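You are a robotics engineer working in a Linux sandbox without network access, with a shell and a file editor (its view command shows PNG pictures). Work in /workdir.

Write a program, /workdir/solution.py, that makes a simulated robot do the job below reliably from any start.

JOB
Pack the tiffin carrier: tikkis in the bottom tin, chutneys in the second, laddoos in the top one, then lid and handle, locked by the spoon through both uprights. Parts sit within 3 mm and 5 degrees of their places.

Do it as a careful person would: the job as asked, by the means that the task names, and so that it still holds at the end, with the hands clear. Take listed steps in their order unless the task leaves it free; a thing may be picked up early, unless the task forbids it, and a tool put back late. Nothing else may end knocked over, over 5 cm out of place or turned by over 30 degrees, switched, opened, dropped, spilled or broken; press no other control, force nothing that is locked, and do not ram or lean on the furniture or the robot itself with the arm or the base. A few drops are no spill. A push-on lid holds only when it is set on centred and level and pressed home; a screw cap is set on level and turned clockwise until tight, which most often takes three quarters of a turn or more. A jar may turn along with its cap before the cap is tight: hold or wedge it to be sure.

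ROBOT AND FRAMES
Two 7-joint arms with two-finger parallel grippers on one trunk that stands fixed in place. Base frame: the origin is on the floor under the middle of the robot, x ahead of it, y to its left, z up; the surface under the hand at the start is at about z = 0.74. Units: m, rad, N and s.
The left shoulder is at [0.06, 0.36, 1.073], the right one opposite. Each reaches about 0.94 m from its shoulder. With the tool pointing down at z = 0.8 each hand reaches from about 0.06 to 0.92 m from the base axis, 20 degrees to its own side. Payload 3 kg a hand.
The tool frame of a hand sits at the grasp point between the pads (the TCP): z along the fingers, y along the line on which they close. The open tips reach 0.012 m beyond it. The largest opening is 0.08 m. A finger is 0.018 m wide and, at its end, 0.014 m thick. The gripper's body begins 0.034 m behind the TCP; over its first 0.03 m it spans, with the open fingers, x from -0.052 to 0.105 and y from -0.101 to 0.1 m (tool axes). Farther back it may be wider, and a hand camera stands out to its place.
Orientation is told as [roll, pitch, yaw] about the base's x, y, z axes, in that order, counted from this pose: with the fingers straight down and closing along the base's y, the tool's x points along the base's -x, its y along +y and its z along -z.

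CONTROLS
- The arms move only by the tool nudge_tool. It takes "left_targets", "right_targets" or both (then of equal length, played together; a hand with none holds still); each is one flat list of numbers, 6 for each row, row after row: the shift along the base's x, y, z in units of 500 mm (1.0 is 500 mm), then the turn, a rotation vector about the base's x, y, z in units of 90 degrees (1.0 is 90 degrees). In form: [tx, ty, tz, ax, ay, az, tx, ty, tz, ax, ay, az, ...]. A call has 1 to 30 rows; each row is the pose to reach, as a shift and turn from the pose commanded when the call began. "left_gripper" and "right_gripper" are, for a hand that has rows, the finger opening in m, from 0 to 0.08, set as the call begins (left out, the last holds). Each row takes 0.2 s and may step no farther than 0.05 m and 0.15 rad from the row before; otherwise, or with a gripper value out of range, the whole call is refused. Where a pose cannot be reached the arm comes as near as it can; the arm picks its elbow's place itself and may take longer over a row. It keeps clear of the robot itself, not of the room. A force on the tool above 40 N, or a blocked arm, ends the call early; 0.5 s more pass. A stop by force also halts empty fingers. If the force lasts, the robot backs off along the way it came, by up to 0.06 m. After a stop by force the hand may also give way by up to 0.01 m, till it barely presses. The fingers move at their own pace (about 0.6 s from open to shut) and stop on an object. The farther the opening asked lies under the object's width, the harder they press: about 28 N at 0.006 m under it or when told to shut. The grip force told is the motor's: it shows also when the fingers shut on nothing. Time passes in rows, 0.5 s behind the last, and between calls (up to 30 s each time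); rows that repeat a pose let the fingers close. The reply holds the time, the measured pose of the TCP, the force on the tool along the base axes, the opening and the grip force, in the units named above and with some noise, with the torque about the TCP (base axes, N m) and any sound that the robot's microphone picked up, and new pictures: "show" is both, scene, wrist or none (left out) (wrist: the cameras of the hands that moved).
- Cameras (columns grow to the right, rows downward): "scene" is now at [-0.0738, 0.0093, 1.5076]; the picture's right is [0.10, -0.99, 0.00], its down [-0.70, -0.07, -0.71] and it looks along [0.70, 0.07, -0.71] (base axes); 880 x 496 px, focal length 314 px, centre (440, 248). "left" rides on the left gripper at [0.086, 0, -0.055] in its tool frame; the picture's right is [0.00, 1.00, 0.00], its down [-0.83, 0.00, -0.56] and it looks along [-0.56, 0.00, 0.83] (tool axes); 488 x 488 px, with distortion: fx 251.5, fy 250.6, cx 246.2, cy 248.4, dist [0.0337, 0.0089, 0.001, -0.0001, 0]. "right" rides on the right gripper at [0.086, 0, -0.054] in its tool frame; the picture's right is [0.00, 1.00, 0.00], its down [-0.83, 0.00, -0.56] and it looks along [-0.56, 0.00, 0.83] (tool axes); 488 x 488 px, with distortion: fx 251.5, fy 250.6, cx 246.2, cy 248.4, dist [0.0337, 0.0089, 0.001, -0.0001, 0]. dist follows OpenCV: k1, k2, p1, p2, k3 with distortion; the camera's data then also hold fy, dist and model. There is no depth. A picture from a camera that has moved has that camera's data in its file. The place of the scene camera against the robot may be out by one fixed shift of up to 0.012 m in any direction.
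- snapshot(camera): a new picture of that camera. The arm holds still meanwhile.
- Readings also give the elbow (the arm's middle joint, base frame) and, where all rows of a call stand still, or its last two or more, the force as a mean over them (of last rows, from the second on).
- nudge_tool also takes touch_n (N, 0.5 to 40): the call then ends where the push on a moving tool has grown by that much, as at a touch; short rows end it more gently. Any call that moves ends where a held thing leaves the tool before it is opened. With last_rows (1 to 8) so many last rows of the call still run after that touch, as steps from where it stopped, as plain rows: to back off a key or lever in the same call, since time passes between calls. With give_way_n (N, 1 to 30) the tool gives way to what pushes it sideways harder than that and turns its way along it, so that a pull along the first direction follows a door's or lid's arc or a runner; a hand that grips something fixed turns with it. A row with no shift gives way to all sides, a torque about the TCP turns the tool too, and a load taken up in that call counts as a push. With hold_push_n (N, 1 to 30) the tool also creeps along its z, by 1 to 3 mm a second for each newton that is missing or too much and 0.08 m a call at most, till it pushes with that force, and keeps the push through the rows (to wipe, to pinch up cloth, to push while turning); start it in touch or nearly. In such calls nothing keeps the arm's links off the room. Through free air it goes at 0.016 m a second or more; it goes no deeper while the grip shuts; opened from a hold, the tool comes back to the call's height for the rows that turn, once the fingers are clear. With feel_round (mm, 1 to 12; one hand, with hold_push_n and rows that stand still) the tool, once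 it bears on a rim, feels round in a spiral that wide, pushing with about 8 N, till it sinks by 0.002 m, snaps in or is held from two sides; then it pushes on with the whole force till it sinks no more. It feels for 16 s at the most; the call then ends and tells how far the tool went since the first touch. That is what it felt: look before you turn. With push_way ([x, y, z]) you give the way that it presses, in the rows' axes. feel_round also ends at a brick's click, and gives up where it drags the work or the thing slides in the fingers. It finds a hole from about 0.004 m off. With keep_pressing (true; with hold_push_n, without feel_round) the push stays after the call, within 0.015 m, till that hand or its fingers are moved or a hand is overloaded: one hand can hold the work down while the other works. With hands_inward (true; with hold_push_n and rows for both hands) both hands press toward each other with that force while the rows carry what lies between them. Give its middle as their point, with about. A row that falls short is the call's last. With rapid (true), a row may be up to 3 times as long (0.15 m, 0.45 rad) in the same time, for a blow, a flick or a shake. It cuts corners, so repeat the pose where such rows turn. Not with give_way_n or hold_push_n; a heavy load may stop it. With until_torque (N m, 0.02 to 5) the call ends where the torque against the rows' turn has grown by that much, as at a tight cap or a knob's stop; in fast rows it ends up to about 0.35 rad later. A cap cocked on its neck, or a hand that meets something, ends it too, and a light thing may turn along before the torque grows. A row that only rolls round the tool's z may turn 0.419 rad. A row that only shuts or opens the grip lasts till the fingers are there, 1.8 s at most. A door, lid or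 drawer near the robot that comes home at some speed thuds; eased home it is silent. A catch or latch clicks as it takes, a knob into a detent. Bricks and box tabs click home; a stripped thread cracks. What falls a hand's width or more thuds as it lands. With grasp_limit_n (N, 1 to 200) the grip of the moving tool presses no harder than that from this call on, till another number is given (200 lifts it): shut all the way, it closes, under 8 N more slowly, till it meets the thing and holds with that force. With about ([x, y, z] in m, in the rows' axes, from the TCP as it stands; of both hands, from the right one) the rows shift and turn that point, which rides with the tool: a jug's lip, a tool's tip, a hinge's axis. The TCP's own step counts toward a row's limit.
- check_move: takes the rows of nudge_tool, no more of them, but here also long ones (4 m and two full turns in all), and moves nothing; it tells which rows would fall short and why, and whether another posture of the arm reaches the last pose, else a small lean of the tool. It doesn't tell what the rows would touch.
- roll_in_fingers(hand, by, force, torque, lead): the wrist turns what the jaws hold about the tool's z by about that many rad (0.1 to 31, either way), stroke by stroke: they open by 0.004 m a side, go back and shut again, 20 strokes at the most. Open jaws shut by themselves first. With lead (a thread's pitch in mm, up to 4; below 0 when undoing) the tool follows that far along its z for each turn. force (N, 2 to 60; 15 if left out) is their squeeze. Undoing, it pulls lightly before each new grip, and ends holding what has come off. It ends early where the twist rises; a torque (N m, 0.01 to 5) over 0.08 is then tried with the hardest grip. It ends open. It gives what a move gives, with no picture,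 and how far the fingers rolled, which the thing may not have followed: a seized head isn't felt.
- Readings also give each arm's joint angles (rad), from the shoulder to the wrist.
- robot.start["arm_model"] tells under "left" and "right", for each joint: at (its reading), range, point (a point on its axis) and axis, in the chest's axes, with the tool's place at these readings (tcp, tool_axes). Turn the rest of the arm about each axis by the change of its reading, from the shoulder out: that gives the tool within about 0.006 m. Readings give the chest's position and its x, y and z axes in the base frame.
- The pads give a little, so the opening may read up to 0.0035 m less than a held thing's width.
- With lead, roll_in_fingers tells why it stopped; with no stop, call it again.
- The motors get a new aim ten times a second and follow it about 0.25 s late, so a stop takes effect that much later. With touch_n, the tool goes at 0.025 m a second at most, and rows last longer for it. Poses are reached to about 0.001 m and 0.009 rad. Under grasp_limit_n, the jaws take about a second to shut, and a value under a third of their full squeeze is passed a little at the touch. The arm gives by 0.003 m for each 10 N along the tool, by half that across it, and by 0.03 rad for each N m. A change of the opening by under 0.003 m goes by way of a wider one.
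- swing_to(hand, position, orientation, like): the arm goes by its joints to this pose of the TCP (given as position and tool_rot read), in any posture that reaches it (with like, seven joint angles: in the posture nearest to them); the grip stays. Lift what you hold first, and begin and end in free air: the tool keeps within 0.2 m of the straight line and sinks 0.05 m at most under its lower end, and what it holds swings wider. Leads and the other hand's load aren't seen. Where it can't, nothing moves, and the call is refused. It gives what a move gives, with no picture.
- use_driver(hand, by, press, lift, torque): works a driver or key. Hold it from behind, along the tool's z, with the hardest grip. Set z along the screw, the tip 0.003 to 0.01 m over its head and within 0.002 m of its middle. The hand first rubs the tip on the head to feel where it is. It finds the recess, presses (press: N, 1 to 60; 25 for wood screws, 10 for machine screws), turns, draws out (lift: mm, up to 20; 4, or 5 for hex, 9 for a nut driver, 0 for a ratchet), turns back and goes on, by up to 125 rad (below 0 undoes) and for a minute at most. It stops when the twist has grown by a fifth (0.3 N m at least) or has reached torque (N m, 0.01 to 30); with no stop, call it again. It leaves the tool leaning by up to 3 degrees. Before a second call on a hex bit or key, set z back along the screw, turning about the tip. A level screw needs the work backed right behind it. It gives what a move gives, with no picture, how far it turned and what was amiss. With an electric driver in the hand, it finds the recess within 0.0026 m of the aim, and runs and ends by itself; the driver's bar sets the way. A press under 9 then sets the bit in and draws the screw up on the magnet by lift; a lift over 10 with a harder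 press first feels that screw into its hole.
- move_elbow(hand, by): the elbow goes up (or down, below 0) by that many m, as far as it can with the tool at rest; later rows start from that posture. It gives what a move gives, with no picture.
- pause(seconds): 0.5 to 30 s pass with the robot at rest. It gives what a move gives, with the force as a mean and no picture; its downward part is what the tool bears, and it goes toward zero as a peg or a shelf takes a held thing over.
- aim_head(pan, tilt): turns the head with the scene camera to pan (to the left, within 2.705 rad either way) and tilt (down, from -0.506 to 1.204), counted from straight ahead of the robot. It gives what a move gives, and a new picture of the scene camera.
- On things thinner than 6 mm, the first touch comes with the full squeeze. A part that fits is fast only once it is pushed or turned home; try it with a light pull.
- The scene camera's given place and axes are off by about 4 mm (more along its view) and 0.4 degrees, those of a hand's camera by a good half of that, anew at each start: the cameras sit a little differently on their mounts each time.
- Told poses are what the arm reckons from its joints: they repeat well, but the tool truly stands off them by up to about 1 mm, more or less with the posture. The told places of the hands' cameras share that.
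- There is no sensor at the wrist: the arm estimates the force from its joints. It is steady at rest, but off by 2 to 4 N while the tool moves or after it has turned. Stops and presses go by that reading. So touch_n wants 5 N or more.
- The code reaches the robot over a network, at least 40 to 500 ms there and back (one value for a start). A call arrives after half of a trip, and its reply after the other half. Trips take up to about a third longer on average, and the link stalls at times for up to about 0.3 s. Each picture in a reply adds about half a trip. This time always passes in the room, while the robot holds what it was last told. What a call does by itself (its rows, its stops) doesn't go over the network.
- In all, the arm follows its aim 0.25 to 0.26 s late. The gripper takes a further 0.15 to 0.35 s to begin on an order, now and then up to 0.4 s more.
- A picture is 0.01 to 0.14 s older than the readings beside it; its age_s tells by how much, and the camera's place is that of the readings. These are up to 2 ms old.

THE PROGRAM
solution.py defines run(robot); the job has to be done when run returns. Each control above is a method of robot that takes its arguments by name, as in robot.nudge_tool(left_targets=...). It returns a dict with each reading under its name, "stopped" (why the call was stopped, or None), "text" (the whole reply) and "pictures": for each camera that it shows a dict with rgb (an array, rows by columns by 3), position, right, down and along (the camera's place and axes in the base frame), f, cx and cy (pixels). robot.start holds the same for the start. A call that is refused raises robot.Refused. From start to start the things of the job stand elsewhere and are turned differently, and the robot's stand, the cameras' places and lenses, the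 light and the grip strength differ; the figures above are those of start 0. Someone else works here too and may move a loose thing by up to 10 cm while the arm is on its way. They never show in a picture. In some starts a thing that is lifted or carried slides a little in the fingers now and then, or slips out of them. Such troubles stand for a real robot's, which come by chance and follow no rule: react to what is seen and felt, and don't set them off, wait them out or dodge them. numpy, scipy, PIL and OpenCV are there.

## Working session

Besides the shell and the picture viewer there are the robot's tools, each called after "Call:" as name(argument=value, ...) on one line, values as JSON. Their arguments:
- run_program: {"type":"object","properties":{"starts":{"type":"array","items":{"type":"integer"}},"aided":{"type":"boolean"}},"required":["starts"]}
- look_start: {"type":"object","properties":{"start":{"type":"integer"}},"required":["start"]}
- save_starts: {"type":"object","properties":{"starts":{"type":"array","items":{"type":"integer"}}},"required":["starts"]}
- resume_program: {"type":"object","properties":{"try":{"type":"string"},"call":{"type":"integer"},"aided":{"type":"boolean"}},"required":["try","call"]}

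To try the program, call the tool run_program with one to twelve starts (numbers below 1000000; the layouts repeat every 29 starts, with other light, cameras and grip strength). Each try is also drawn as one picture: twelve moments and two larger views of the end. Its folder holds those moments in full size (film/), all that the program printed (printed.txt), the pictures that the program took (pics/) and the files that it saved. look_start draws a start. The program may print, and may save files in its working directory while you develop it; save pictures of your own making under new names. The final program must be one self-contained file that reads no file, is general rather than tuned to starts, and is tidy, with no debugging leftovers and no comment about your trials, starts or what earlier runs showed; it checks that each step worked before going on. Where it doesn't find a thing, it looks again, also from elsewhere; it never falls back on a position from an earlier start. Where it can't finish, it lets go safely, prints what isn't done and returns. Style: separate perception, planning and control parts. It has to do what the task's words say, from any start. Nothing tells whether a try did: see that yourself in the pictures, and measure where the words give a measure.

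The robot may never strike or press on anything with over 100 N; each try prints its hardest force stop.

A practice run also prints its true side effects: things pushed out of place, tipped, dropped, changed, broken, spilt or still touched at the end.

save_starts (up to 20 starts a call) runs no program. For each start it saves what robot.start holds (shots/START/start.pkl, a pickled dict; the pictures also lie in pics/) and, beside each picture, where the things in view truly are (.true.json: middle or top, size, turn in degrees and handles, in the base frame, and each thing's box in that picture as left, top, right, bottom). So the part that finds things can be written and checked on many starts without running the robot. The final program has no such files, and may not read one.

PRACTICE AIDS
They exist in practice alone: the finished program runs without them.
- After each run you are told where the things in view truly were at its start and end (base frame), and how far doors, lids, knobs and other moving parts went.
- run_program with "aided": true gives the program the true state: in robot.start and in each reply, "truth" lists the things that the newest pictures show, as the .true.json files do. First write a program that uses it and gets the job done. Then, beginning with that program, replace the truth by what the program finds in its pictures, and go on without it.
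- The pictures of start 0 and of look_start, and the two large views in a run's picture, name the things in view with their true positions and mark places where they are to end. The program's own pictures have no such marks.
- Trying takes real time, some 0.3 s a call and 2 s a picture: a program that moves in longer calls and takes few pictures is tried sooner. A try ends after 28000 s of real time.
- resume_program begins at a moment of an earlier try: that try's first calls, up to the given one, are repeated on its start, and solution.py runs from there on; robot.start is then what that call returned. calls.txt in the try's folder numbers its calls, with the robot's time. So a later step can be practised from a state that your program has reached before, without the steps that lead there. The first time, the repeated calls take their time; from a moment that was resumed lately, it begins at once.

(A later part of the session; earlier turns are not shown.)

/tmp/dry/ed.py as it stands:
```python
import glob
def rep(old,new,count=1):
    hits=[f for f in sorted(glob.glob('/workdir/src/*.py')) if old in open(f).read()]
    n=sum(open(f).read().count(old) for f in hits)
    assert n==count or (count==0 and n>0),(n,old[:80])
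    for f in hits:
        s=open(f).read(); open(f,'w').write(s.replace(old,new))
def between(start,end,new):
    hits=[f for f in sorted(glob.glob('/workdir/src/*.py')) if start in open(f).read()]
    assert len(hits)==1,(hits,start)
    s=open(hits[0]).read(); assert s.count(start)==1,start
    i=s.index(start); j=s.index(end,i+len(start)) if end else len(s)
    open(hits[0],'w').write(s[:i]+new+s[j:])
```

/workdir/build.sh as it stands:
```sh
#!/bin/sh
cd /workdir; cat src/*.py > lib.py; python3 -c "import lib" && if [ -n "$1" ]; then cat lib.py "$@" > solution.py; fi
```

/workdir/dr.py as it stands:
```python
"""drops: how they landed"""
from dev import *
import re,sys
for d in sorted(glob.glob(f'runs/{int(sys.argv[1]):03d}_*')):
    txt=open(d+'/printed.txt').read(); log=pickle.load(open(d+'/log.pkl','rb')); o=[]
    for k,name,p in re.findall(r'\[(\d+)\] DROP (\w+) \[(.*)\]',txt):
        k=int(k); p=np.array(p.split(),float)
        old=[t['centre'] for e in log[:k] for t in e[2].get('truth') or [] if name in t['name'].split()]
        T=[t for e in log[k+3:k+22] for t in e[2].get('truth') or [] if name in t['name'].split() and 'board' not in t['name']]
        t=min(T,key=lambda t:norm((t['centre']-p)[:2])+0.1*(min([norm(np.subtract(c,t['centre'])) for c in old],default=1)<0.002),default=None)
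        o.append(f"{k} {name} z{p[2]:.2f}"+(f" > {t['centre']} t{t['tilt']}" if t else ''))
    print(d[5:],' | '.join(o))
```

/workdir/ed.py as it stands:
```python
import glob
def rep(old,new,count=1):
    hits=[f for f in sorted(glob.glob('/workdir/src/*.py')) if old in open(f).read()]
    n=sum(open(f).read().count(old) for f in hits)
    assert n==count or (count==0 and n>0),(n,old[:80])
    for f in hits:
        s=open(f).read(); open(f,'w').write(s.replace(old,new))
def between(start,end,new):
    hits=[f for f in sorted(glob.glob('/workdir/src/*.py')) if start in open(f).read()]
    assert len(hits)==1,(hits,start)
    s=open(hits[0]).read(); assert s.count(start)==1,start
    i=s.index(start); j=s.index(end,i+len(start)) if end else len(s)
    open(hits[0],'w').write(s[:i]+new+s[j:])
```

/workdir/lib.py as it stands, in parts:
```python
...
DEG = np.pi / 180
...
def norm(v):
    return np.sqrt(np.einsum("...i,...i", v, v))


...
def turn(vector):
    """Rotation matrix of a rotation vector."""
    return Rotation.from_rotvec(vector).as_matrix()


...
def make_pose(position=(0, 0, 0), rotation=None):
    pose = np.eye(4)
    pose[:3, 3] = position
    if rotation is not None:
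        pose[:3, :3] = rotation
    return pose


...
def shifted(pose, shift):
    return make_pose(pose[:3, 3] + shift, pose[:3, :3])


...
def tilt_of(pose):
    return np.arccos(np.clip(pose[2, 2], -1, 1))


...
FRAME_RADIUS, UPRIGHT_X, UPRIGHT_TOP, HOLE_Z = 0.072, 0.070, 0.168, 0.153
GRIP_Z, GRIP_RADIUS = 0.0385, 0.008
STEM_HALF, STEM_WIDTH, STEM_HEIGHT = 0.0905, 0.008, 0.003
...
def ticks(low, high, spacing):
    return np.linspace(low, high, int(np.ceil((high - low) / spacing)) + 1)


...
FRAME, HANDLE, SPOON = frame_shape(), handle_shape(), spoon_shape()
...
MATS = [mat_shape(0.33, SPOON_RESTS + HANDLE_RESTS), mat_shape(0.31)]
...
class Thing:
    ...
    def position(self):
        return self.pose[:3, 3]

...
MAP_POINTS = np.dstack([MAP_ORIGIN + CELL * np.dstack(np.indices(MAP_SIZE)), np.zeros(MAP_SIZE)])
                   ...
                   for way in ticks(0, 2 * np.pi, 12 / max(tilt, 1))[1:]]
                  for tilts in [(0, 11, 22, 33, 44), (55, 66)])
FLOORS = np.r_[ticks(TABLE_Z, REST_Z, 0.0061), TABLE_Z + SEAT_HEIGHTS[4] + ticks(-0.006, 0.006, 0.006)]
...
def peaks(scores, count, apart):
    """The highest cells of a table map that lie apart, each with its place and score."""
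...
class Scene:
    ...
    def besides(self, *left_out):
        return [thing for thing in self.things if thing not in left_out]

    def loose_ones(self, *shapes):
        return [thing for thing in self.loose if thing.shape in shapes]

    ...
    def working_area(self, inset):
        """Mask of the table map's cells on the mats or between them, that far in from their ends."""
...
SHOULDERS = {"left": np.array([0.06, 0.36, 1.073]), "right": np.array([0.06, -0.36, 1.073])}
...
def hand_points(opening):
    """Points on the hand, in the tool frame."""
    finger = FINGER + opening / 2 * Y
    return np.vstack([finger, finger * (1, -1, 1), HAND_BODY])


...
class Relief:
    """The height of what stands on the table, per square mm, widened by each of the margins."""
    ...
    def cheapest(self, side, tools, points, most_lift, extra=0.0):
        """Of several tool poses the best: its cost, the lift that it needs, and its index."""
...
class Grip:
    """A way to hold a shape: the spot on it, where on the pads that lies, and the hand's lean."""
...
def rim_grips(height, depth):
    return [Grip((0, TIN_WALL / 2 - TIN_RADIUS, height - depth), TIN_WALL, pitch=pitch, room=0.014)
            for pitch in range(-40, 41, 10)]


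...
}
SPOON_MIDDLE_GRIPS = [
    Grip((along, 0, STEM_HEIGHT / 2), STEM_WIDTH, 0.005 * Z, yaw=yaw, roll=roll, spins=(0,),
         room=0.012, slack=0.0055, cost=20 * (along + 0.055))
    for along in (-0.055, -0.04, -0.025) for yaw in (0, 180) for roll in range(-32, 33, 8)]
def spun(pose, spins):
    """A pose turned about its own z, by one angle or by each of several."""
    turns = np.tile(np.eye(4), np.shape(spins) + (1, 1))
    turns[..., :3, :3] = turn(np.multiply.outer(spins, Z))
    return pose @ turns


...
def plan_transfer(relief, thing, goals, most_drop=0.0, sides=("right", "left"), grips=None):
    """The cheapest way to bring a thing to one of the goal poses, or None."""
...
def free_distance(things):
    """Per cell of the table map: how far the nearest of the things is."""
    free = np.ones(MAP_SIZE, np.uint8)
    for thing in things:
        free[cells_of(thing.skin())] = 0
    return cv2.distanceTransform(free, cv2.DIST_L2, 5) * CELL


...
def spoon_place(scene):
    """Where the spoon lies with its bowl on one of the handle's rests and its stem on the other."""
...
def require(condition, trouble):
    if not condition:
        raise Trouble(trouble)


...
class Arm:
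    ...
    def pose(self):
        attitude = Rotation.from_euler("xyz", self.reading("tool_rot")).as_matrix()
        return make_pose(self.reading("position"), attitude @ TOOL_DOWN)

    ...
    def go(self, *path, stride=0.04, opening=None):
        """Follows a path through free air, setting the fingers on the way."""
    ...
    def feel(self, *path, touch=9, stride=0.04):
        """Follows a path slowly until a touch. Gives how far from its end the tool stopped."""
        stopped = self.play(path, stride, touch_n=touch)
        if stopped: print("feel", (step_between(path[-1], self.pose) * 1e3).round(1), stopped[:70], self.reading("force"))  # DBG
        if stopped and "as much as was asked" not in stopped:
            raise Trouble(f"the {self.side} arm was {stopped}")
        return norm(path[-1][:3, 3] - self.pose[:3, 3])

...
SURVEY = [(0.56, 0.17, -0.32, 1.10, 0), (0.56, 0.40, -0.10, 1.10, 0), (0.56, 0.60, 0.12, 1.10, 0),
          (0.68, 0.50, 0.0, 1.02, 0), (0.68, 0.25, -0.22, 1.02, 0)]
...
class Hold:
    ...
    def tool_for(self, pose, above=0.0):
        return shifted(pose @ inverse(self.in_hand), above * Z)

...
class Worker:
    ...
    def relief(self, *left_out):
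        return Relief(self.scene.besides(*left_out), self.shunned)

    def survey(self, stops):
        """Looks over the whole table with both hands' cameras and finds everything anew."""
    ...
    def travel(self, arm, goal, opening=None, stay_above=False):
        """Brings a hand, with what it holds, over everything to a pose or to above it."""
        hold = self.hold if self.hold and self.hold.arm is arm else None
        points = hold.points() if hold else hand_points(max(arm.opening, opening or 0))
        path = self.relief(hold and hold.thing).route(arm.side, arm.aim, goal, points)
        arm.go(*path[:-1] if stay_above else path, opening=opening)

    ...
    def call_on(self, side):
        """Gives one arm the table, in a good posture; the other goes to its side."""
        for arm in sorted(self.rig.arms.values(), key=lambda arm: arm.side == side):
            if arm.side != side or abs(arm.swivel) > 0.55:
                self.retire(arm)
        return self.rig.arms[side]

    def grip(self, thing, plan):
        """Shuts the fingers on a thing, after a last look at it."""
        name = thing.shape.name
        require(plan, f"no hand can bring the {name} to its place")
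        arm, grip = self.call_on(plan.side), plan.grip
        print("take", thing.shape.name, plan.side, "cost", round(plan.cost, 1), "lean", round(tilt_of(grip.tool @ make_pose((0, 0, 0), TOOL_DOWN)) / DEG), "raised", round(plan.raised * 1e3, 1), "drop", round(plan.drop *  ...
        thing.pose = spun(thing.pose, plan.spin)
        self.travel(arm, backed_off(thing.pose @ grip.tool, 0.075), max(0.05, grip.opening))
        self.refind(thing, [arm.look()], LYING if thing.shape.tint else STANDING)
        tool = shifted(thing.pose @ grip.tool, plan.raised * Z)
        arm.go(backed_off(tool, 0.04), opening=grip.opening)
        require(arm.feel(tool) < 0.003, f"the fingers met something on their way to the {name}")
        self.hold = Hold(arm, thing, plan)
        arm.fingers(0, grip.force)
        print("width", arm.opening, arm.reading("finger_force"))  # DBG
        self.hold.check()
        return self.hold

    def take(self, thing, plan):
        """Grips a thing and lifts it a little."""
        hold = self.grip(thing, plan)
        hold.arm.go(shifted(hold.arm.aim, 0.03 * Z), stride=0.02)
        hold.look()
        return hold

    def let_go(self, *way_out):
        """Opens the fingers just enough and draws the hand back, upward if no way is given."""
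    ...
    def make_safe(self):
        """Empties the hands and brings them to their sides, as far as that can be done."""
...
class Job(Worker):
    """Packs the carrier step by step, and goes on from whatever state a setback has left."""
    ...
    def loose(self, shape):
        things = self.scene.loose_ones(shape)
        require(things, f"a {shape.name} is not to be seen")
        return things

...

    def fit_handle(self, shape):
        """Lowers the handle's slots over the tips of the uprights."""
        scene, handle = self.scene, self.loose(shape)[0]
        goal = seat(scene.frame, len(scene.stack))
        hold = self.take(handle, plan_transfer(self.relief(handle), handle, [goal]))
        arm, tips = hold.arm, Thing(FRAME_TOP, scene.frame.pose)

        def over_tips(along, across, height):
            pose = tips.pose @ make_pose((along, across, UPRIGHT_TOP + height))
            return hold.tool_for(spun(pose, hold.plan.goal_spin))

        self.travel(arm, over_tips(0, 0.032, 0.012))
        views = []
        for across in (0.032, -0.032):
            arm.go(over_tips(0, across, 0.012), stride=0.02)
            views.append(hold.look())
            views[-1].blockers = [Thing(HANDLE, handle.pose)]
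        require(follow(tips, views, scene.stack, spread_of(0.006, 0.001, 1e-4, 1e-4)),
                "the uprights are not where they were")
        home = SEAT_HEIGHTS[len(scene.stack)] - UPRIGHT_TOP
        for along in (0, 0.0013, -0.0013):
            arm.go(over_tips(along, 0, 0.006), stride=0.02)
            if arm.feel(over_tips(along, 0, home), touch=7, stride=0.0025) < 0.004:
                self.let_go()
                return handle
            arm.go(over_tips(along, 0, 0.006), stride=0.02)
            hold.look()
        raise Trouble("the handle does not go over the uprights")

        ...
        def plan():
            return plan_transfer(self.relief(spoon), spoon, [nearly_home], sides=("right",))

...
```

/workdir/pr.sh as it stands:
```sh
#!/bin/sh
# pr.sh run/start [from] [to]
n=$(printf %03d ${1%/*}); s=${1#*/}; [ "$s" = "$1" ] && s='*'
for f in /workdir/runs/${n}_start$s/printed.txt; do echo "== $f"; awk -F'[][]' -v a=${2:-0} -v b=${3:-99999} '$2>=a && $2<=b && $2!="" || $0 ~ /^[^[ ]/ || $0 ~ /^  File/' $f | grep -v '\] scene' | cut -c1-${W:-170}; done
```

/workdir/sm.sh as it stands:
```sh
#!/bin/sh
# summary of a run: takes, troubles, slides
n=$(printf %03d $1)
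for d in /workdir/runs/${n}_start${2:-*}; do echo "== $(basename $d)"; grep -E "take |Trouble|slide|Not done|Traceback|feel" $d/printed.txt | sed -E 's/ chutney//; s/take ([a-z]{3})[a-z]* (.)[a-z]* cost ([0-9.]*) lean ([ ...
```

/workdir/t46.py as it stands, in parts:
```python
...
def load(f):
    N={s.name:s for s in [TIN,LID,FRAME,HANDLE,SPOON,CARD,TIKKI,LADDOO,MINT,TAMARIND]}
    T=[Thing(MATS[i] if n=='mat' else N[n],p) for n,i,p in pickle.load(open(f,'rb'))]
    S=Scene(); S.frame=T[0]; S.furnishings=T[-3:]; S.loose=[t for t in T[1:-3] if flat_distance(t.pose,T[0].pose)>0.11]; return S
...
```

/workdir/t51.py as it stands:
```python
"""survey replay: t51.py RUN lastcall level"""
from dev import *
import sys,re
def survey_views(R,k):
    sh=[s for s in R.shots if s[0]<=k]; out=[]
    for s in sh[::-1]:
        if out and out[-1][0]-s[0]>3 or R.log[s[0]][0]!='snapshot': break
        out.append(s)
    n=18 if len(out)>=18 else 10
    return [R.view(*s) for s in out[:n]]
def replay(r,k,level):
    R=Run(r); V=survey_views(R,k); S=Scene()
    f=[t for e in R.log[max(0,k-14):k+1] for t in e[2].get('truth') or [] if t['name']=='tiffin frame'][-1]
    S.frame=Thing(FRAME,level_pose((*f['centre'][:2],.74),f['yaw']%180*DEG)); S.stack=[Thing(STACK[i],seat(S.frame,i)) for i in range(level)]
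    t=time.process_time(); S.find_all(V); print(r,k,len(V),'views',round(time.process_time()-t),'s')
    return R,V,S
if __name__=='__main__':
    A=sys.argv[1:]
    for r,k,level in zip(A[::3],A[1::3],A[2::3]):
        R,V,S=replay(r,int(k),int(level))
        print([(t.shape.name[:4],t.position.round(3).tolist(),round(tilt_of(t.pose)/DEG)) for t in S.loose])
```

View /workdir/v/a.png

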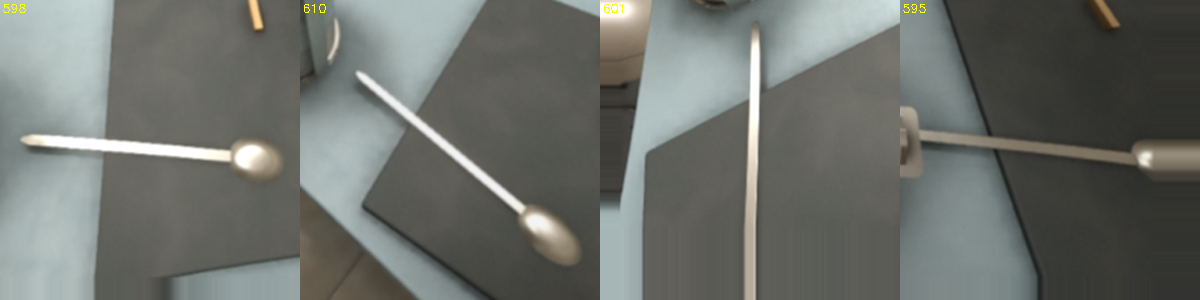

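```bash
cd /workdir && cat > t54.py <<'E'
from t51 import *
R,V,S=replay('31',539,5)
sp=S.loose_ones(SPOON)[0]; print(sp.pose, [t for t in R.log[539][2]['truth'] if 'spoon' in t['name']])
def dump(S,f): pickle.dump({k:[(t.shape.name if t.shape not in MATS else MATS.index(t.shape),t.pose) for t in v] for k,v in dict(frame=[S.frame],stack=S.stack,loose=S.loose,furnishings=S.furnishings).items()},open(f,'wb'))
dump(S,'sc31.pkl')
rel=Relief(S.besides(sp))
for g in SPOON_MIDDLE_GRIPS[4::9]:
    for side in ('right','left'):
        print(side,g.tool[:3,3],rel.cheapest(side,(sp.pose@g.tool)[None],hand_points(g.opening),0.02),rel.cheapest(side,(spoon_place(S)@g.tool)[None],hand_points(g.opening),0.02))
E
python3 t54.py | cut -c1-260; sed -n 1,12p t46.py | cut -c1-200; ./pr.sh 31 505 520
```

```text
frames [(np.float64(0.23), [0.612, 0.044]), (np.float64(0.26), [0.612, 0.044])]
on stack spoon [-20.2   2.   11.6  -0.7 -46.3   5.5] 0.18 797
tool spoon 0 [([0.543, -0.218, 0.75], 0.4), ([0.622, -0.148, 0.751], 0.7)]
31 539 10 views 12 s
[[ 0.0751 -0.9972 -0.0013  0.6221]
 [ 0.997   0.0751 -0.0169 -0.1482]
 [ 0.0169 -0.      0.9999  0.7509]
 [ 0.      0.      0.      1.    ]] []
right [-0.055   0.      0.0065] (np.float64(3.5974394572254167), np.float64(0.008840898051857948), np.int64(0)) (np.float64(0.0816420078165723), np.float64(0.0), np.int64(0))
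left [-0.055   0.      0.0065] (np.float64(inf), np.float64(0.0), np.int64(0)) (np.float64(inf), np.float64(0.0), np.int64(0))
right [-0.055   0.      0.0065] (np.float64(inf), np.float64(0.0), np.int64(0)) (np.float64(0.4592016918517059), np.float64(0.0), np.int64(0))
left [-0.055   0.      0.0065] (np.float64(6.514377026218286), np.float64(0.008840898051857948), np.int64(0)) (np.float64(inf), np.float64(0.0), np.int64(0))
right [-0.04    0.      0.0065] (np.float64(3.4946444712380056), np.float64(0.008586922660470009), np.int64(0)) (np.float64(0.1805622429699082), np.float64(0.0), np.int64(0))
left [-0.04    0.      0.0065] (np.float64(inf), np.float64(0.0), np.int64(0)) (np.float64(inf), np.float64(0.0), np.int64(0))
right [-0.04    0.      0.0065] (np.float64(inf), np.float64(0.0), np.int64(0)) (np.float64(0.6477430930813585), np.float64(0.0), np.int64(0))
left [-0.04    0.      0.0065] (np.float64(5.544834540023844), np.float64(0.008586922660470009), np.int64(0)) (np.float64(inf), np.float64(0.0), np.int64(0))
right [-0.025   0.      0.0065] (np.float64(3.391895642697719), np.float64(0.008333006873726845), np.int64(0)) (np.float64(1.0794805877394373), np.float64(0.0), np.int64(0))
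left [-0.025   0.      0.0065] (np.float64(inf), np.float64(0.0), np.int64(0)) (np.float64(inf), np.float64(0.0), np.int64(0))
right [-0.025   0.      0.0065] (np.float64(inf), np.float64(0.0), np.int64(0)) (np.float64(1.6454335423304047), np.float64(0.0), np.int64(0))
left [-0.025   0.      0.0065] (np.float64(4.738386490016814), np.float64(0.008333006873726845), np.int64(0)) (np.float64(inf), np.float64(0.0), np.int64(0))
from t30 import *
if not os.path.exists('sc26.pkl'):
    R=Run('29/26'); V=[R.view(*s) for s in R.shots if 290<s[0]<=308][:10]
    S=true_scene(R,308); S.find_all(V)
    pickle.dump([(t.shape.name,MATS.index(t.shape) if t.shape in MATS else 0,t.pose) for t in S.things],open('sc26.pkl','wb'))
def load(f):
    N={s.name:s for s in [TIN,LID,FRAME,HANDLE,SPOON,CARD,TIKKI,LADDOO,MINT,TAMARIND]}
    T=[Thing(MATS[i] if n=='mat' else N[n],p) for n,i,p in pickle.load(open(f,'rb'))]
    S=Scene(); S.frame=T[0]; S.furnishings=T[-3:]; S.loose=[t for t in T[1:-3] if flat_distance(t.pose,T[0].pose)>0.11]; return S
if __name__=='__main__':
  S=load('sc26.pkl')
  def tight(shape,h): return food_grips(shape,h,0.008,range(21,40,3),(0,0.003,0.006))
== /workdir/runs/031_start29/printed.txt
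[510] follow handle [ 0.6  0.2 -0.3  3.1  0.2 -1.1] 0.6 972
[510] follow frame [-1.1  0.4 -0.4  1.1 -0.  -3.8] 0.49 365
[511] take spoon right cost 0.6 lean 0 raised 0.0 drop 0.0
[513] follow spoon [ -0.5  -0.6   0.1 -10.8   1.    4.8] 0.83 228
[516] width 0.007 24.7
[519] DROP spoon [ 0.6311 -0.2412  0.8843]
[520] Trouble: the right arm was practice drop
Traceback (most recent call last):
  File "solution.py", line 2480, in run
  File "solution.py", line 2448, in run
  File "solution.py", line 2431, in work
  File "solution.py", line 2536, in limited
RuntimeError: stuck
```

```bash
cd /workdir && cat > e.py <<'E'
from ed import *
rep('room=0.012, slack=0.0055,','room=0.012, slack=0.011,')
rep('''        require(arm.feel(tool) < 0.003, f"the fingers met something on their way to the {name}")
''','''        require(arm.feel(tool) < 0.003, f"the fingers met something on their way to the {name}")
        if plan.raised > 0.0055:  # a thing that lies so flat is pinched with the tips on the ground
            arm.feel(shifted(tool, -0.004 * Z), touch=5, stride=0.001)
''')
E
python3 e.py; cat > res.py <<'E'
RESUME = (5, 3)
SEED, PATIENCE = 3, 3
DROPS = {"spoon": (0.6, 6, 2, 16)}
E
./build.sh rec.py res.py inj.py; python3 - <<'E'
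import pickle
log=pickle.load(open('/workdir/runs/031_start29/log.pkl','rb'))
print([(k,t) for k,e in enumerate(log) for t in e[2].get('truth') or [] if 'spoon' in t['name'] and k>520][:1])
E
sed -n 578,584p runs/031_start29/calls.txt;  wc -l runs/031_start29/calls.txt
```

```text
[]
578 1211.1 s nudge_tool
579 1212.4 s nudge_tool
580 1214.1 s nudge_tool
581 1214.3 s snapshot
582 1217.2 s nudge_tool
583 1219.2 s nudge_tool
584 1220.9 s pause
681 runs/031_start29/calls.txt
```

Call:
resume_program(try="031_start29", call=586, aided=true)

```text
start 29: the program ran to its end; ended at 1398 s after 100 calls; force stops 0; side effects: tiffin tin0 on the floor; tiffin laddoo2 on the floor; tiffin handle on the floor; picture: runs/032_start29/film.png
truly, at the start (base frame, m): tiffin frame middle [0.842, 0.015, 0.824], turned -8.0 degrees; tiffin tin middle [0.632, 0.208, 0.776], turned -90.0 degrees; tiffin tin middle [0.624, 0.426, 0.776], turned 149.0 degrees; tiffin tin middle [0.797, 0.208, 0.776], turned -90.0 degrees; shallow tiffin lid middle [0.838, 0.402, 0.761], turned 169.0 degrees; fried tikki middle [0.585, -0.031, 0.748], turned 8.0 degrees; laddoo middle [0.645, -0.052, 0.756], turned 9.0 degrees; fried tikki middle [0.589, -0.213, 0.76], turned -132.0 degrees; laddoo middle [0.66, -0.252, 0.768], turned -83.0 degrees; fried tikki middle [0.596, -0.337, 0.76], turned 17.0 degrees; laddoo middle [0.669, -0.328, 0.768], turned -83.0 degrees; fried tikki middle [0.605, -0.412, 0.76], turned 67.0 degrees; laddoo middle [0.667, -0.386, 0.768], turned 32.0 degrees; mint chutney middle [0.757, -0.131, 0.768], turned -138.0 degrees; tamarind chutney middle [0.844, -0.157, 0.768], turned -77.0 degrees; carrying handle middle [0.751, -0.325, 0.787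], turned -83.0 degrees
truly, at the end (base frame, m): tiffin frame middle [0.61, 0.053, 0.824], turned -89.0 degrees; tiffin tin middle [0.308, 0.011, 0.024], turned -15.0 degrees; tiffin tin middle [0.611, 0.054, 0.79], turned 51.0 degrees; tiffin tin middle [0.798, 0.207, 0.776], turned -90.0 degrees; shallow tiffin lid middle [0.608, 0.041, 0.856], turned 169.0 degrees; laddoo middle [0.573, 0.023, 0.79], turned 143.0 degrees; fried tikki middle [0.596, -0.337, 0.76], turned 17.0 degrees; laddoo middle [0.393, -0.168, 0.017], turned -119.0 degrees; laddoo middle [0.655, -0.02, 0.757], turned 60.0 degrees; tamarind chutney middle [0.614, 0.014, 0.785], turned -168.0 degrees; carrying handle middle [0.224, 0.215, 0.012], turned 129.0 degrees; locking spoon middle [0.781, -0.303, 0.756], turned -73.0 degrees; food board middle [0.711, -0.285, 0.752], turned -83.0 degrees; tin board middle [0.715, 0.29, 0.746], turned -90.0 degrees
 ~~~~^^^
  File "solution.py", line 2450, in run
    job.work()
    ~~~~~~~~^^
  File "solution.py", line 2433, in work
    self.carry_on(thorough=setbacks > 1)
    ~~~~~~~~~~~~~^^^^^^^^^^^^^^^^^^^^^^^
  File "solution.py", line 2538, in limited
    raise RuntimeError("stuck")
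RuntimeError: stuck
```

```bash
cd /workdir; python3 - <<'E'
import pickle
log=pickle.load(open('/workdir/runs/032_start29/log.pkl','rb'))
print([(t['name'],t['centre']) for t in log[0][2].get('truth') or []]); print(log[0][2]['clock'])
log=pickle.load(open('/workdir/runs/031_start29/log.pkl','rb'))
print([(t['name'],t['centre'],t['tilt']) for t in log[0][2].get('truth') or [] if 'tin' in t['name']]); print(log[0][2]['clock'],log[524][2].get('clock'))
E
./sm.sh 32; sed -n '60,66p;100p;586p' runs/031_start29/calls.txt | tr '\n' '|'; echo; sed -n '60,66p;100p;586p' runs/032_start29/calls.txt | tr '\n' '|'
```

```text
[('tiffin frame', [0.61, 0.053, 0.824]), ('tiffin tin', [0.308, 0.011, 0.024]), ('tiffin tin', [0.611, 0.054, 0.79]), ('tiffin tin', [0.798, 0.207, 0.776]), ('shallow tiffin lid', [0.608, 0.041, 0.856]), ('fried tikki', [0.582, 0.037, 0.768]), ('laddoo', [0.652, 0.029, 0.794]), ('fried tikki', [0.649, 0.055, 0.778]), ('laddoo', [0.573, 0.023, 0.79]), ('fried tikki', [0.596, -0.337, 0.76]), ('laddoo', [0.393, -0.168, 0.017]), ('fried tikki', [0.623, 0.026, 0.764]), ('laddoo', [0.655, -0.02, 0.757]), ('mint chutney', [0.609, 0.062, 0.796]), ('tamarind chutney', [0.614, 0.014, 0.785]), ('carrying handle', [0.224, 0.215, 0.012])]
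1225.0
[('tiffin tin', [0.632, 0.207, 0.776], 0), ('tiffin tin', [0.682, 0.295, 0.806], 34), ('tiffin tin', [0.798, 0.207, 0.776], 0)]
133.3 1228.1
== 032_start29
[26] Trouble: the handle is not where it was|[62] Trouble: the handle is not where it was|[98] Trouble: the handle is not where it was|Traceback (most recent call last):|
60 128.9 s pause|61 130.5 s nudge_tool|62 132.4 s nudge_tool|63 133.3 s nudge_tool|64 137.0 s nudge_tool|65 138.1 s swing_to|66 140.8 s nudge_tool|100 226.3 s nudge_tool|586 1224.0 s nudge_tool|
60 128.9 s pause|61 130.5 s nudge_tool|62 132.4 s nudge_tool|63 133.3 s nudge_tool|64 137.0 s nudge_tool|65 138.1 s swing_to|66 140.8 s nudge_tool|100 226.4 s nudge_tool|586 1224.1 s nudge_tool|
```

```bash
cd /workdir && python3 - <<'E'
s=open('inj.py').read()
s=s.replace('''            raise RuntimeError("stuck")
''','''            if not job.filled < len(job.scene.stack) <= 3: raise RuntimeError("stuck")
            print("Trouble STUCK"); job.filled += 1; job.scene.packed = []
''')
open('inj.py','w').write(s)
E
cat > res.py <<'E'
RESUME = (5, 3)
SEED, PATIENCE = 3, 3
DROPS = {"frame": (0.2, 1, 5, 25), "tin": (0.3, 2, 5, 33), "lid": (0.6, 1, 5, 30), "tikki": (0.3, 2, 14, 32), "laddoo": (0.4, 3, 14, 32), "chutney": (0.7, 2, 12, 32), "handle": (0.9, 2, 3, 20), "spoon": (0.8, 3, 2, 18)}
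E
./build.sh rec.py res.py inj.py
```

```text
(no output)
```

Call:
run_program(starts=[55,56,57,33,34,35], aided=true)

```text
start 55: the program ran to its end; ended at 1321 s after 623 calls; force stops 0; side effects: none; picture: runs/033_start55/film.png
truly, at the start (base frame, m): tiffin frame middle [0.746, 0.111, 0.824], turned -93.0 degrees; tiffin tin middle [0.633, 0.308, 0.776], turned -90.0 degrees; tiffin tin middle [0.651, 0.558, 0.774], turned -179.0 degrees; tiffin tin middle [0.798, 0.308, 0.776], turned -90.0 degrees; shallow tiffin lid middle [0.841, 0.486, 0.761], turned 169.0 degrees; fried tikki middle [0.586, 0.044, 0.748], turned 3.0 degrees; laddoo middle [0.63, -0.067, 0.768], turned 84.0 degrees; fried tikki middle [0.565, -0.118, 0.76], turned 62.0 degrees; laddoo middle [0.663, -0.13, 0.768], turned -90.0 degrees; fried tikki middle [0.536, -0.203, 0.755], turned 68.0 degrees; laddoo middle [0.65, -0.183, 0.768], turned 15.0 degrees; fried tikki middle [0.564, -0.298, 0.76], turned -116.0 degrees; laddoo middle [0.632, -0.301, 0.768], turned -158.0 degrees; mint chutney middle [0.743, -0.04, 0.768], turned -90.0 degrees; tamarind chutney middle [0.854, -0.017, 0.768], turned -57.0 degrees; carrying handle middle [0.744, -0.213, 0.787], turned -90.0 degrees
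truly, at the end (base frame, m): tiffin frame middle [0.605, 0.086, 0.824], turned -89.0 degrees; tiffin tin middle [0.605, 0.087, 0.851], turned -124.0 degrees; tiffin tin middle [0.605, 0.087, 0.809], turned 93.0 degrees; tiffin tin middle [0.604, 0.087, 0.767], turned -155.0 degrees; shallow tiffin lid middle [0.605, 0.088, 0.878], turned 179.0 degrees; carrying handle middle [0.605, 0.086, 0.91], turned -89.0 degrees; locking spoon middle [0.605, 0.062, 0.889], turned -88.0 degrees; food board middle [0.71, -0.168, 0.752], turned -90.0 degrees; tin board middle [0.715, 0.39, 0.746], turned -90.0 degrees
1.    2.1 -12.6  -1.4] 0.69 594
[612] seated? spoon [-13.8   0.4   1. ] 0.7
[621] follow handle [-0.1  0.1 -0.1  1.1 -1.2 -0.1] 0.65 915
[621] follow frame [-0.4 -0.4 -0.2  0.8 -0.2 -0.1] 0.45 332
[621] on stack spoon [ 1.   0.7 -1.2  0.4 14.8  1.2] 0.67 493
[623] The carrier is packed and locked.

start 56: the program ran to its end; ended at 1322 s after 566 calls; force stops 0; side effects: none; picture: runs/033_start56/film.png
truly, at the start (base frame, m): tiffin frame middle [0.834, 0.054, 0.824], turned 76.0 degrees; tiffin tin middle [0.626, 0.27, 0.776], turned -95.0 degrees; tiffin tin middle [0.636, 0.498, 0.776], turned 80.0 degrees; tiffin tin middle [0.79, 0.255, 0.776], turned -95.0 degrees; shallow tiffin lid middle [0.839, 0.443, 0.761], turned -35.0 degrees; fried tikki middle [0.554, -0.028, 0.748], turned 109.0 degrees; laddoo middle [0.675, 0.019, 0.758], turned -20.0 degrees; fried tikki middle [0.593, -0.178, 0.76], turned -42.0 degrees; laddoo middle [0.666, -0.181, 0.768], turned -92.0 degrees; fried tikki middle [0.558, -0.267, 0.76], turned -144.0 degrees; laddoo middle [0.663, -0.257, 0.768], turned -92.0 degrees; fried tikki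 middle [0.555, -0.357, 0.76], turned 135.0 degrees; laddoo middle [0.66, -0.333, 0.768], turned -92.0 degrees; mint chutney middle [0.748, -0.094, 0.768], turned -92.0 degrees; tamarind chutney middle [0.83, -0.097, 0.768], turned -92.0 degrees; carrying handle middle [0.745, -0.267, 0.787], turned -92.0 degrees
truly, at the end (base frame, m): tiffin frame middle [0.6, 0.097, 0.824], turned 93.0 degrees; tiffin tin middle [0.601, 0.097, 0.851], turned -96.0 degrees; tiffin tin middle [0.601, 0.098, 0.767], turned -2.0 degrees; tiffin tin middle [0.601, 0.097, 0.809], turned -159.0 degrees; shallow tiffin lid middle [0.692, 0.115, 0.804], turned -67.0 degrees; laddoo middle [0.579, 0.074, 0.846], turned 66.0 degrees; laddoo middle [0.624, 0.123, 0.846], turned -56.0 degrees; laddoo middle [0.576, 0.12, 0.846], turned 91.0 degrees; laddoo middle [0.625, 0.075, 0.846], turned -17.0 degrees; carrying handle middle [0.745, -0.267, 0.787], turned -92.0 degrees; locking spoon middle [0.82, -0.268, 0.763], turned -92.0 degrees; food board middle [0.711, -0.22, 0.752], turned -92.0 degrees; tin board middle [0.716, 0.345, 0.746], turned -95.0 degrees
lf.carry_on(thorough=setbacks > 1)
    ~~~~~~~~~~~~~^^^^^^^^^^^^^^^^^^^^^^^
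  File "solution.py", line 2538, in limited
    if not job.filled < len(job.scene.stack) <= 3: raise RuntimeError("stuck")
                                                   ^^^^^^^^^^^^^^^^^^^^^^^^^^^
RuntimeError: stuck

start 57: the program ran to its end; ended at 2074 s after 995 calls; force stops 0; side effects: none; picture: runs/033_start57/film.png
truly, at the start (base frame, m): tiffin frame middle [0.604, 0.128, 0.824], turned -104.0 degrees; tiffin tin middle [0.638, 0.318, 0.776], turned -91.0 degrees; tiffin tin middle [0.643, 0.553, 0.776], turned 84.0 degrees; tiffin tin middle [0.803, 0.314, 0.776], turned -91.0 degrees; shallow tiffin lid middle [0.85, 0.486, 0.761], turned -106.0 degrees; fried tikki middle [0.614, -0.021, 0.76], turned -59.0 degrees; laddoo middle [0.693, -0.008, 0.768], turned -12.0 degrees; fried tikki middle [0.584, -0.136, 0.76], turned -59.0 degrees; laddoo middle [0.683, -0.125, 0.768], turned -89.0 degrees; fried tikki middle [0.612, -0.203, 0.76], turned 11.0 degrees; laddoo middle [0.685, -0.201, 0.768], turned -89.0 degrees; fried tikki middle [0.594, -0.283, 0.76], turned 165.0 degrees; laddoo middle [0.686, -0.277, 0.768], turned -89.0 degrees; mint chutney middle [0.776, -0.01, 0.768], turned 1.0 degrees; tamarind chutney middle [0.873, -0.039, 0.768], turned -172.0 degrees; carrying handle middle [0.767, -0.207, 0.787], turned -89.0 degrees
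truly, at the end (base frame, m): tiffin frame middle [0.646, 0.153, 0.824], turned -104.0 degrees; tiffin tin middle [0.649, 0.153, 0.851], turned -121.0 degrees; tiffin tin middle [0.647, 0.154, 0.767], turned -17.0 degrees; tiffin tin middle [0.648, 0.153, 0.809], turned 39.0 degrees; shallow tiffin lid middle [0.648, 0.153, 0.878], turned -96.0 degrees; carrying handle middle [0.647, 0.153, 0.91], turned -104.0 degrees; locking spoon middle [0.641, 0.131, 0.889], turned -104.0 degrees; food board middle [0.731, -0.163, 0.752], turned -89.0 degrees
  0.4   0.7 -16.4 -22.5] 0.6 489
[985] seated? spoon [-13.2  -2.5   0.4] 0.9
[994] follow handle [-0.2  0.1  0.4 -0.4 -1.9 -0.2] 0.62 847
[994] follow frame [-1.2 -0.1  0.1 -0.5  0.1  3.1] 0.5 328
[994] on stack spoon [-0.  -0.6 -0.9  0.7 -0.6 -0.6] 0.66 543
[995] The carrier is packed and locked.

start 33: the program ran to its end; ended at 1971 s after 818 calls; force stops 0; side effects: none; picture: runs/033_start33/film.png
truly, at the start (base frame, m): tiffin frame middle [0.637, 0.139, 0.824], turned 12.0 degrees; tiffin tin middle [0.633, 0.316, 0.776], turned -90.0 degrees; tiffin tin middle [0.6, 0.561, 0.776], turned 16.0 degrees; tiffin tin middle [0.798, 0.316, 0.776], turned -90.0 degrees; shallow tiffin lid middle [0.796, 0.525, 0.761], turned 154.0 degrees; fried tikki middle [0.595, -0.038, 0.76], turned 20.0 degrees; laddoo middle [0.662, -0.051, 0.768], turned 139.0 degrees; fried tikki middle [0.581, -0.139, 0.76], turned -39.0 degrees; laddoo middle [0.654, -0.138, 0.768], turned -89.0 degrees; fried tikki middle [0.582, -0.215, 0.76], turned 11.0 degrees; laddoo middle [0.639, -0.223, 0.768], turned -91.0 degrees; fried tikki middle [0.522, -0.317, 0.748], turned -2.0 degrees; laddoo middle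 [0.656, -0.29, 0.768], turned -89.0 degrees; mint chutney middle [0.741, -0.023, 0.768], turned 69.0 degrees; tamarind chutney middle [0.853, -0.042, 0.768], turned 96.0 degrees; carrying handle middle [0.737, -0.22, 0.787], turned -89.0 degrees
truly, at the end (base frame, m): tiffin frame middle [0.597, 0.092, 0.824], turned -91.0 degrees; tiffin tin middle [0.597, 0.092, 0.851], turned -47.0 degrees; tiffin tin middle [0.597, 0.092, 0.809], turned -78.0 degrees; tiffin tin middle [0.597, 0.092, 0.767], turned -159.0 degrees; shallow tiffin lid middle [0.596, 0.093, 0.878], turned 133.0 degrees; carrying handle middle [0.597, 0.093, 0.91], turned -90.0 degrees; locking spoon middle [0.597, 0.069, 0.889], turned -90.0 degrees; food board middle [0.702, -0.176, 0.752], turned -89.0 degrees
0.47 327
[805] on stack spoon [ 1.9  1.1  1.4  0.9 -1.2  0.4] 0.65 608
[816] follow handle [ 0.7  0.5 -1.7 -2.4  2.4 -0.6] 0.55 890
[816] follow frame [ -0.2  -0.3  -0.7   0.1   0.1 -23.9] 0.5 324
[816] on stack spoon [ 0.8 -0.7 -2.2  0.5 17.4 13.3] 0.62 456
[818] The carrier is packed and locked.

start 34: the program ran to its end; ended at 1562 s after 713 calls; force stops 0; side effects: tiffin laddoo3 on the floor; picture: runs/033_start34/film.png
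truly, at the start (base frame, m): tiffin frame middle [0.791, 0.052, 0.824], turned -82.0 degrees; tiffin tin middle [0.638, 0.246, 0.776], turned -86.0 degrees; tiffin tin middle [0.641, 0.479, 0.776], turned 13.0 degrees; tiffin tin middle [0.802, 0.259, 0.776], turned -86.0 degrees; shallow tiffin lid middle [0.824, 0.429, 0.761], turned -152.0 degrees; fried tikki middle [0.609, -0.022, 0.748], turned -66.0 degrees; laddoo middle [0.652, -0.095, 0.768], turned -178.0 degrees; fried tikki middle [0.596, -0.173, 0.76], turned -45.0 degrees; laddoo middle [0.669, -0.179, 0.768], turned -95.0 degrees; fried tikki middle [0.59, -0.248, 0.76], turned 5.0 degrees; laddoo middle [0.662, -0.254, 0.768], turned -95.0 degrees; fried tikki middle [0.583, -0.324, 0.76], turned 55.0 degrees; laddoo middle [0.656, -0.33, 0.768], turned -95.0 degrees; mint chutney middle [0.755, -0.096, 0.768], turned -95.0 degrees; tamarind chutney middle [0.859, -0.114, 0.768], turned -128.0 degrees; carrying handle middle [0.743, -0.268, 0.787], turned -95.0 degrees
truly, at the end (base frame, m): tiffin frame middle [0.596, 0.085, 0.824], turned -89.0 degrees; tiffin tin middle [0.598, 0.085, 0.851], turned -80.0 degrees; tiffin tin middle [0.597, 0.085, 0.767], turned -69.0 degrees; tiffin tin middle [0.598, 0.085, 0.809], turned -142.0 degrees; shallow tiffin lid middle [0.598, 0.085, 0.878], turned -163.0 degrees; laddoo middle [0.283, -0.032, 0.018], turned -57.0 degrees; carrying handle middle [0.676, -0.235, 0.764], turned -92.0 degrees; locking spoon middle [0.818, -0.273, 0.763], turned -95.0 degrees; food board middle [0.712, -0.22, 0.752], turned -95.0 degrees; tin board middle [0.714, 0.335, 0.746], turned -86.0 degrees
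lf.carry_on(thorough=setbacks > 1)
    ~~~~~~~~~~~~~^^^^^^^^^^^^^^^^^^^^^^^
  File "solution.py", line 2538, in limited
    if not job.filled < len(job.scene.stack) <= 3: raise RuntimeError("stuck")
                                                   ^^^^^^^^^^^^^^^^^^^^^^^^^^^
RuntimeError: stuck

start 35: the program ran to its end; ended at 1615 s after 811 calls; force stops 0; side effects: none; picture: runs/033_start35/film.png
truly, at the start (base frame, m): tiffin frame middle [0.821, 0.054, 0.824], turned -110.0 degrees; tiffin tin middle [0.621, 0.249, 0.776], turned -87.0 degrees; tiffin tin middle [0.605, 0.488, 0.776], turned -11.0 degrees; tiffin tin middle [0.786, 0.259, 0.776], turned -87.0 degrees; shallow tiffin lid middle [0.807, 0.489, 0.761], turned -45.0 degrees; fried tikki middle [0.532, -0.108, 0.754], turned -38.0 degrees; laddoo middle [0.612, -0.09, 0.768], turned 81.0 degrees; fried tikki middle [0.592, -0.205, 0.76], turned -37.0 degrees; laddoo middle [0.665, -0.201, 0.768], turned -87.0 degrees; fried tikki middle [0.597, -0.281, 0.76], turned 13.0 degrees; laddoo middle [0.67, -0.277, 0.768], turned -87.0 degrees; fried tikki middle [0.55, -0.389, 0.755], turned 75.0 degrees; laddoo middle [0.674, -0.353, 0.768], turned -87.0 degrees; mint chutney middle [0.739, -0.107, 0.768], turned -87.0 degrees; tamarind chutney middle [0.821, -0.102, 0.768], turned -87.0 degrees; carrying handle middle [0.752, -0.279, 0.787], turned -87.0 degrees
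truly, at the end (base frame, m): tiffin frame middle [0.635, 0.038, 0.824], turned -90.0 degrees; tiffin tin middle [0.635, 0.038, 0.851], turned -129.0 degrees; tiffin tin middle [0.635, 0.038, 0.767], turned -135.0 degrees; tiffin tin middle [0.635, 0.037, 0.809], turned -165.0 degrees; shallow tiffin lid middle [0.634, 0.039, 0.878], turned -22.0 degrees; carrying handle middle [0.636, 0.038, 0.91], turned -90.0 degrees; locking spoon middle [0.636, 0.015, 0.894], turned -89.0 degrees; food board middle [0.714, -0.236, 0.752], turned -87.0 degrees; tin board middle [0.699, 0.336, 0.746], turned -87.0 degrees
2.5   0.3  -4.   -1.9] 0.72 456
[798] seated? spoon [-11.3  -2.3  -2.5] 0.2
[809] follow handle [-0.2  0.1  0.5  1.8 -3.9  3.6] 0.66 918
[809] follow frame [-0.5 -0.4 -0.4  1.2 -0.2  4.5] 0.47 332
[809] on stack spoon [ 1.2 -0.7 -2.   1.1  3.8  4.2] 0.72 456
[811] The carrier is packed and locked.
```

```bash
cd /workdir; cat > tt.sh <<'E'
#!/bin/sh
n=$(printf %03d $1)
for d in /workdir/runs/${n}_start${2:-*}; do echo "$(basename $d): $(grep -E 'Trouble' $d/printed.txt | grep -v 'practice drop' | sed -E 's/Trouble: (the )?//' | cut -c1-${W:-64} | tr '\n' '|')"; done
E
chmod +x tt.sh; ./tt.sh 33; python3 dr.py 33 | sed 's/0\././g; s/, /,/g'
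```

```text
033_start33: 
033_start34: [147] left arm was stopped in row 9 (left hand): the held thing |[446] a laddoo is not to be seen|[470] a laddoo is not to be seen|[506] a laddoo is not to be seen|[542] a laddoo is not to be seen|[543] Trouble STUCK|[638] no hand can bring the handle to its place|[674] no hand can bring the handle to its place|[712] no hand can bring the handle to its place|
033_start35: [130] tikki is not in the fingers|
033_start55: 
033_start56: [161] tikki is not in the fingers|[491] a lid is not to be seen|[528] a lid is not to be seen|[565] a lid is not to be seen|
033_start57: [67] tikki is not in the fingers|[197] tin is not where it was|[592] laddoo is not where it was put|
033_start33 24 frame z.97 > [.636,.1,.824] t0 | 190 chutney z.89 > [.597,.127,.804] t0 | 228 chutney z.86 > [.596,-.113,.768] t0 | 286 tin z.96 > [.683,.192,.771] t6 | 339 tin z.96 > [.701,.128,.805] t58 | 465 lid z.84 > [.797,.525,.761] t0 | 524 handle z.87 > [.681,-.114,.775] t0 | 561 handle z.87 > [.663,-.08,.775] t0 | 636 spoon z.85 | 675 spoon z.84 | 714 spoon z.89
033_start34 112 tikki z.84 > [.605,-.071,.76] t0 | 245 chutney z.93 > [.598,.115,.804] t0 | 284 chutney z.96 > [.598,.057,.804] t0 | 343 laddoo z.95 > [.652,-.095,.768] t0 | 386 laddoo z.86 > [.575,.06,.846] t0 | 610 handle z.86 > [.676,-.235,.764] t104
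033_start35 43 tin z.88 > [.683,.285,.824] t0 | 235 tin z.96 > [.745,.061,.791] t30 | 313 chutney z.93 > [.633,.007,.804] t0 | 391 laddoo z.94 > [.614,.009,.846] t0 | 482 lid z.95 > [.637,.043,.885] t19 | 539 handle z.84 > [.752,-.28,.787] t0 | 577 handle z.87 > [.705,-.175,.775] t0 | 634 spoon z.79 | 674 spoon z.82 | 714 spoon z.89
033_start55 116 tikki z.94 > [.626,.066,.754] t0 | 235 chutney z.91 > [.619,.101,.804] t0 | 274 chutney z.86 > [.603,.115,.804] t0 | 388 laddoo z.91 > [.629,.063,.846] t0 | 494 spoon z.81 | 549 spoon z.81
033_start56 26 laddoo z.85 > [.652,-.065,.768] t0 | 105 tikki z.91 > [.621,.076,.754] t0 | 230 tikki z.93 > [.577,.075,.754] t0 | 332 tin z.87 > [.601,.098,.851] t0 | 401 laddoo z.87 > [.624,.123,.846] t0 | 464 lid z.95 > [.692,.115,.804] t74
033_start57 103 tikki z.94 > [.584,.117,.754] t0 | 139 tikki z.87 > [.616,-.023,.76] t0 | 252 tin z.96 > [.693,.154,.815] t0 | 334 chutney z.81 > [.609,-.077,.768] t0 | 373 chutney z.88 > [.64,.126,.804] t0 | 467 laddoo z.88 > [.652,.018,.756] t0 | 508 laddoo z.91 > [.619,.146,.846] t0 | 546 laddoo z.91 > [.618,.146,.846] t0 | 715 handle z.97 > [.606,.161,.91] t0 | 756 handle z.96 > [.678,.145,.91] t0 | 814 spoon z.79 | 868 spoon z.90 | 907 spoon z.87
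```

```bash
cd /workdir && cat > e.py <<'E'
from ed import *
rep('(55, 66)])','(55, 66, 77)])')
rep('for pitch in range(-40, 41, 10)]','for pitch in range(-70, 71, 10)]')
rep('''SPOON_MIDDLE_GRIPS = [''','''EDGE_TOUCHES = [Grip((0, PLATE_HALF, 0.001), 0, 0.012 * Z, yaw=90 * way, pitch=104 * way,
                     spins=(0, np.pi), room=0) for way in (-1, 1)]  # on a toppled handle's plate
SPOON_MIDDLE_GRIPS = [''')
rep('GRIP_Z, GRIP_RADIUS = 0.0385, 0.008','GRIP_Z, GRIP_RADIUS, PLATE_HALF = 0.0385, 0.008, 0.015')
rep('''    def fit_handle(self, shape):
        """Lowers the handle's slots over the tips of the uprights."""
        scene, handle = self.scene, self.loose(shape)[0]
''','''    def tip_up(self, handle):
        """Rights a toppled handle: the fingertips draw its plate's upper edge round the lower."""
        plan = plan_transfer(self.relief(handle), handle, [handle.pose], grips=EDGE_TOUCHES)
        require(plan, "no hand can get at the toppled handle")
        arm, pose = self.call_on(plan.side), spun(handle.pose, plan.spin)
        touch = pose @ plan.grip.tool
        self.travel(arm, shifted(touch, 0.012 * Z), 0.0)
        arm.feel(shifted(touch, -0.005 * Z), touch=5, stride=0.002)
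        width = 2 * PLATE_HALF * pose[:3, 1]
        arc = turn(np.outer(ticks(0, 80, 8) * DEG, -pose[:3, 0])) @ width - width - 0.001 * Z
        arm.feel(*[shifted(arm.aim, shift) for shift in arc], touch=20)
        arm.go(shifted(arm.aim, 0.05 * Z - 0.012 * pose[:3, 2]), stride=0.015)

    def fit_handle(self, shape):
        """Lowers the handle's slots over the tips of the uprights."""
        if tilt_of(self.loose(shape)[0].pose) > 70 * DEG:
            self.tip_up(self.loose(shape)[0])
            self.make_safe()
            self.survey(SURVEY)
        scene, handle = self.scene, self.loose(shape)[0]
''')
E
python3 e.py; cat > exp.py <<'E'

def _work(self):
    rng = np.random.default_rng(int(self.rig.left.pose[1, 3] * 1e6) % 100000)
    scene = self.scene
    for k in range(6):
        try:
            self.survey(SURVEY)
            h = self.loose(HANDLE)[0]
            print("Trouble HANDLE", h.position.round(3), round(tilt_of(h.pose) / DEG))
            if k == 5: break
            if tilt_of(h.pose) > 70 * DEG:
                self.tip_up(h)
                continue
            room = free_distance([t for t in scene.besides(h) if t.shape not in MATS])
            _, place, _ = next(peaks(room * scene.working_area(0.03) * (norm((MAP_POINTS - SHOULDERS["right"])[..., :2]) < 0.8), 1, 0.01))
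            goal = make_pose((*place, 0.80), turn((90 + rng.uniform(-25, 25)) * DEG * Z) @ turn(rng.choice([-1, 1]) * 65 * DEG * X))
            plan = plan_transfer(self.relief(h), h, [goal], sides=("right",))
            hold = self.take(h, plan)
            self.travel(hold.arm, hold.tool_for(spun(goal, plan.goal_spin)))
            self.let_go()
        except Trouble as t:
            print("Trouble", t)
        finally:
            self.make_safe()
Job.work = _work
E
./build.sh rec.py res.py exp.py; grep -h "\] scene" runs/033_start56/printed.txt | cut -c1-5 | tr '\n' ' '; grep "tool handle 100" runs/033_start34/printed.txt | cut -c1-200
```

```text
[15]  [50]  [126] [180] [250] [352] [424] [484] [520] [557] [630] tool handle 100 [([0.696, -0.235, 0.781], 0.64), ([0.556, 0.382, 0.74], 0.67), ([0.56, -0.126, 0.765], 0.46), ([0.508, 0.34, 0.763], 0.38), ([0.514, 0.435, 0.768], 0.51), ([0.542, -0.251, 0.799]
[667] tool handle 100 [([0.699, -0.236, 0.771], 0.68), ([0.548, 0.402, 0.759], 0.44), ([0.503, 0.006, 0.889], 0.38), ([0.499, -0.075, 0.924], 0.41), ([0.546, -0.269, 0.763], 0.42)]
[702] tool handle 100 [([0.699, -0.236, 0.771], 0.68), ([0.551, 0.391, 0.763], 0.42), ([0.501, -0.012, 0.902], 0.41), ([0.546, -0.273, 0.763], 0.48), ([0.503, 0.054, 0.881], 0.42)]
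```

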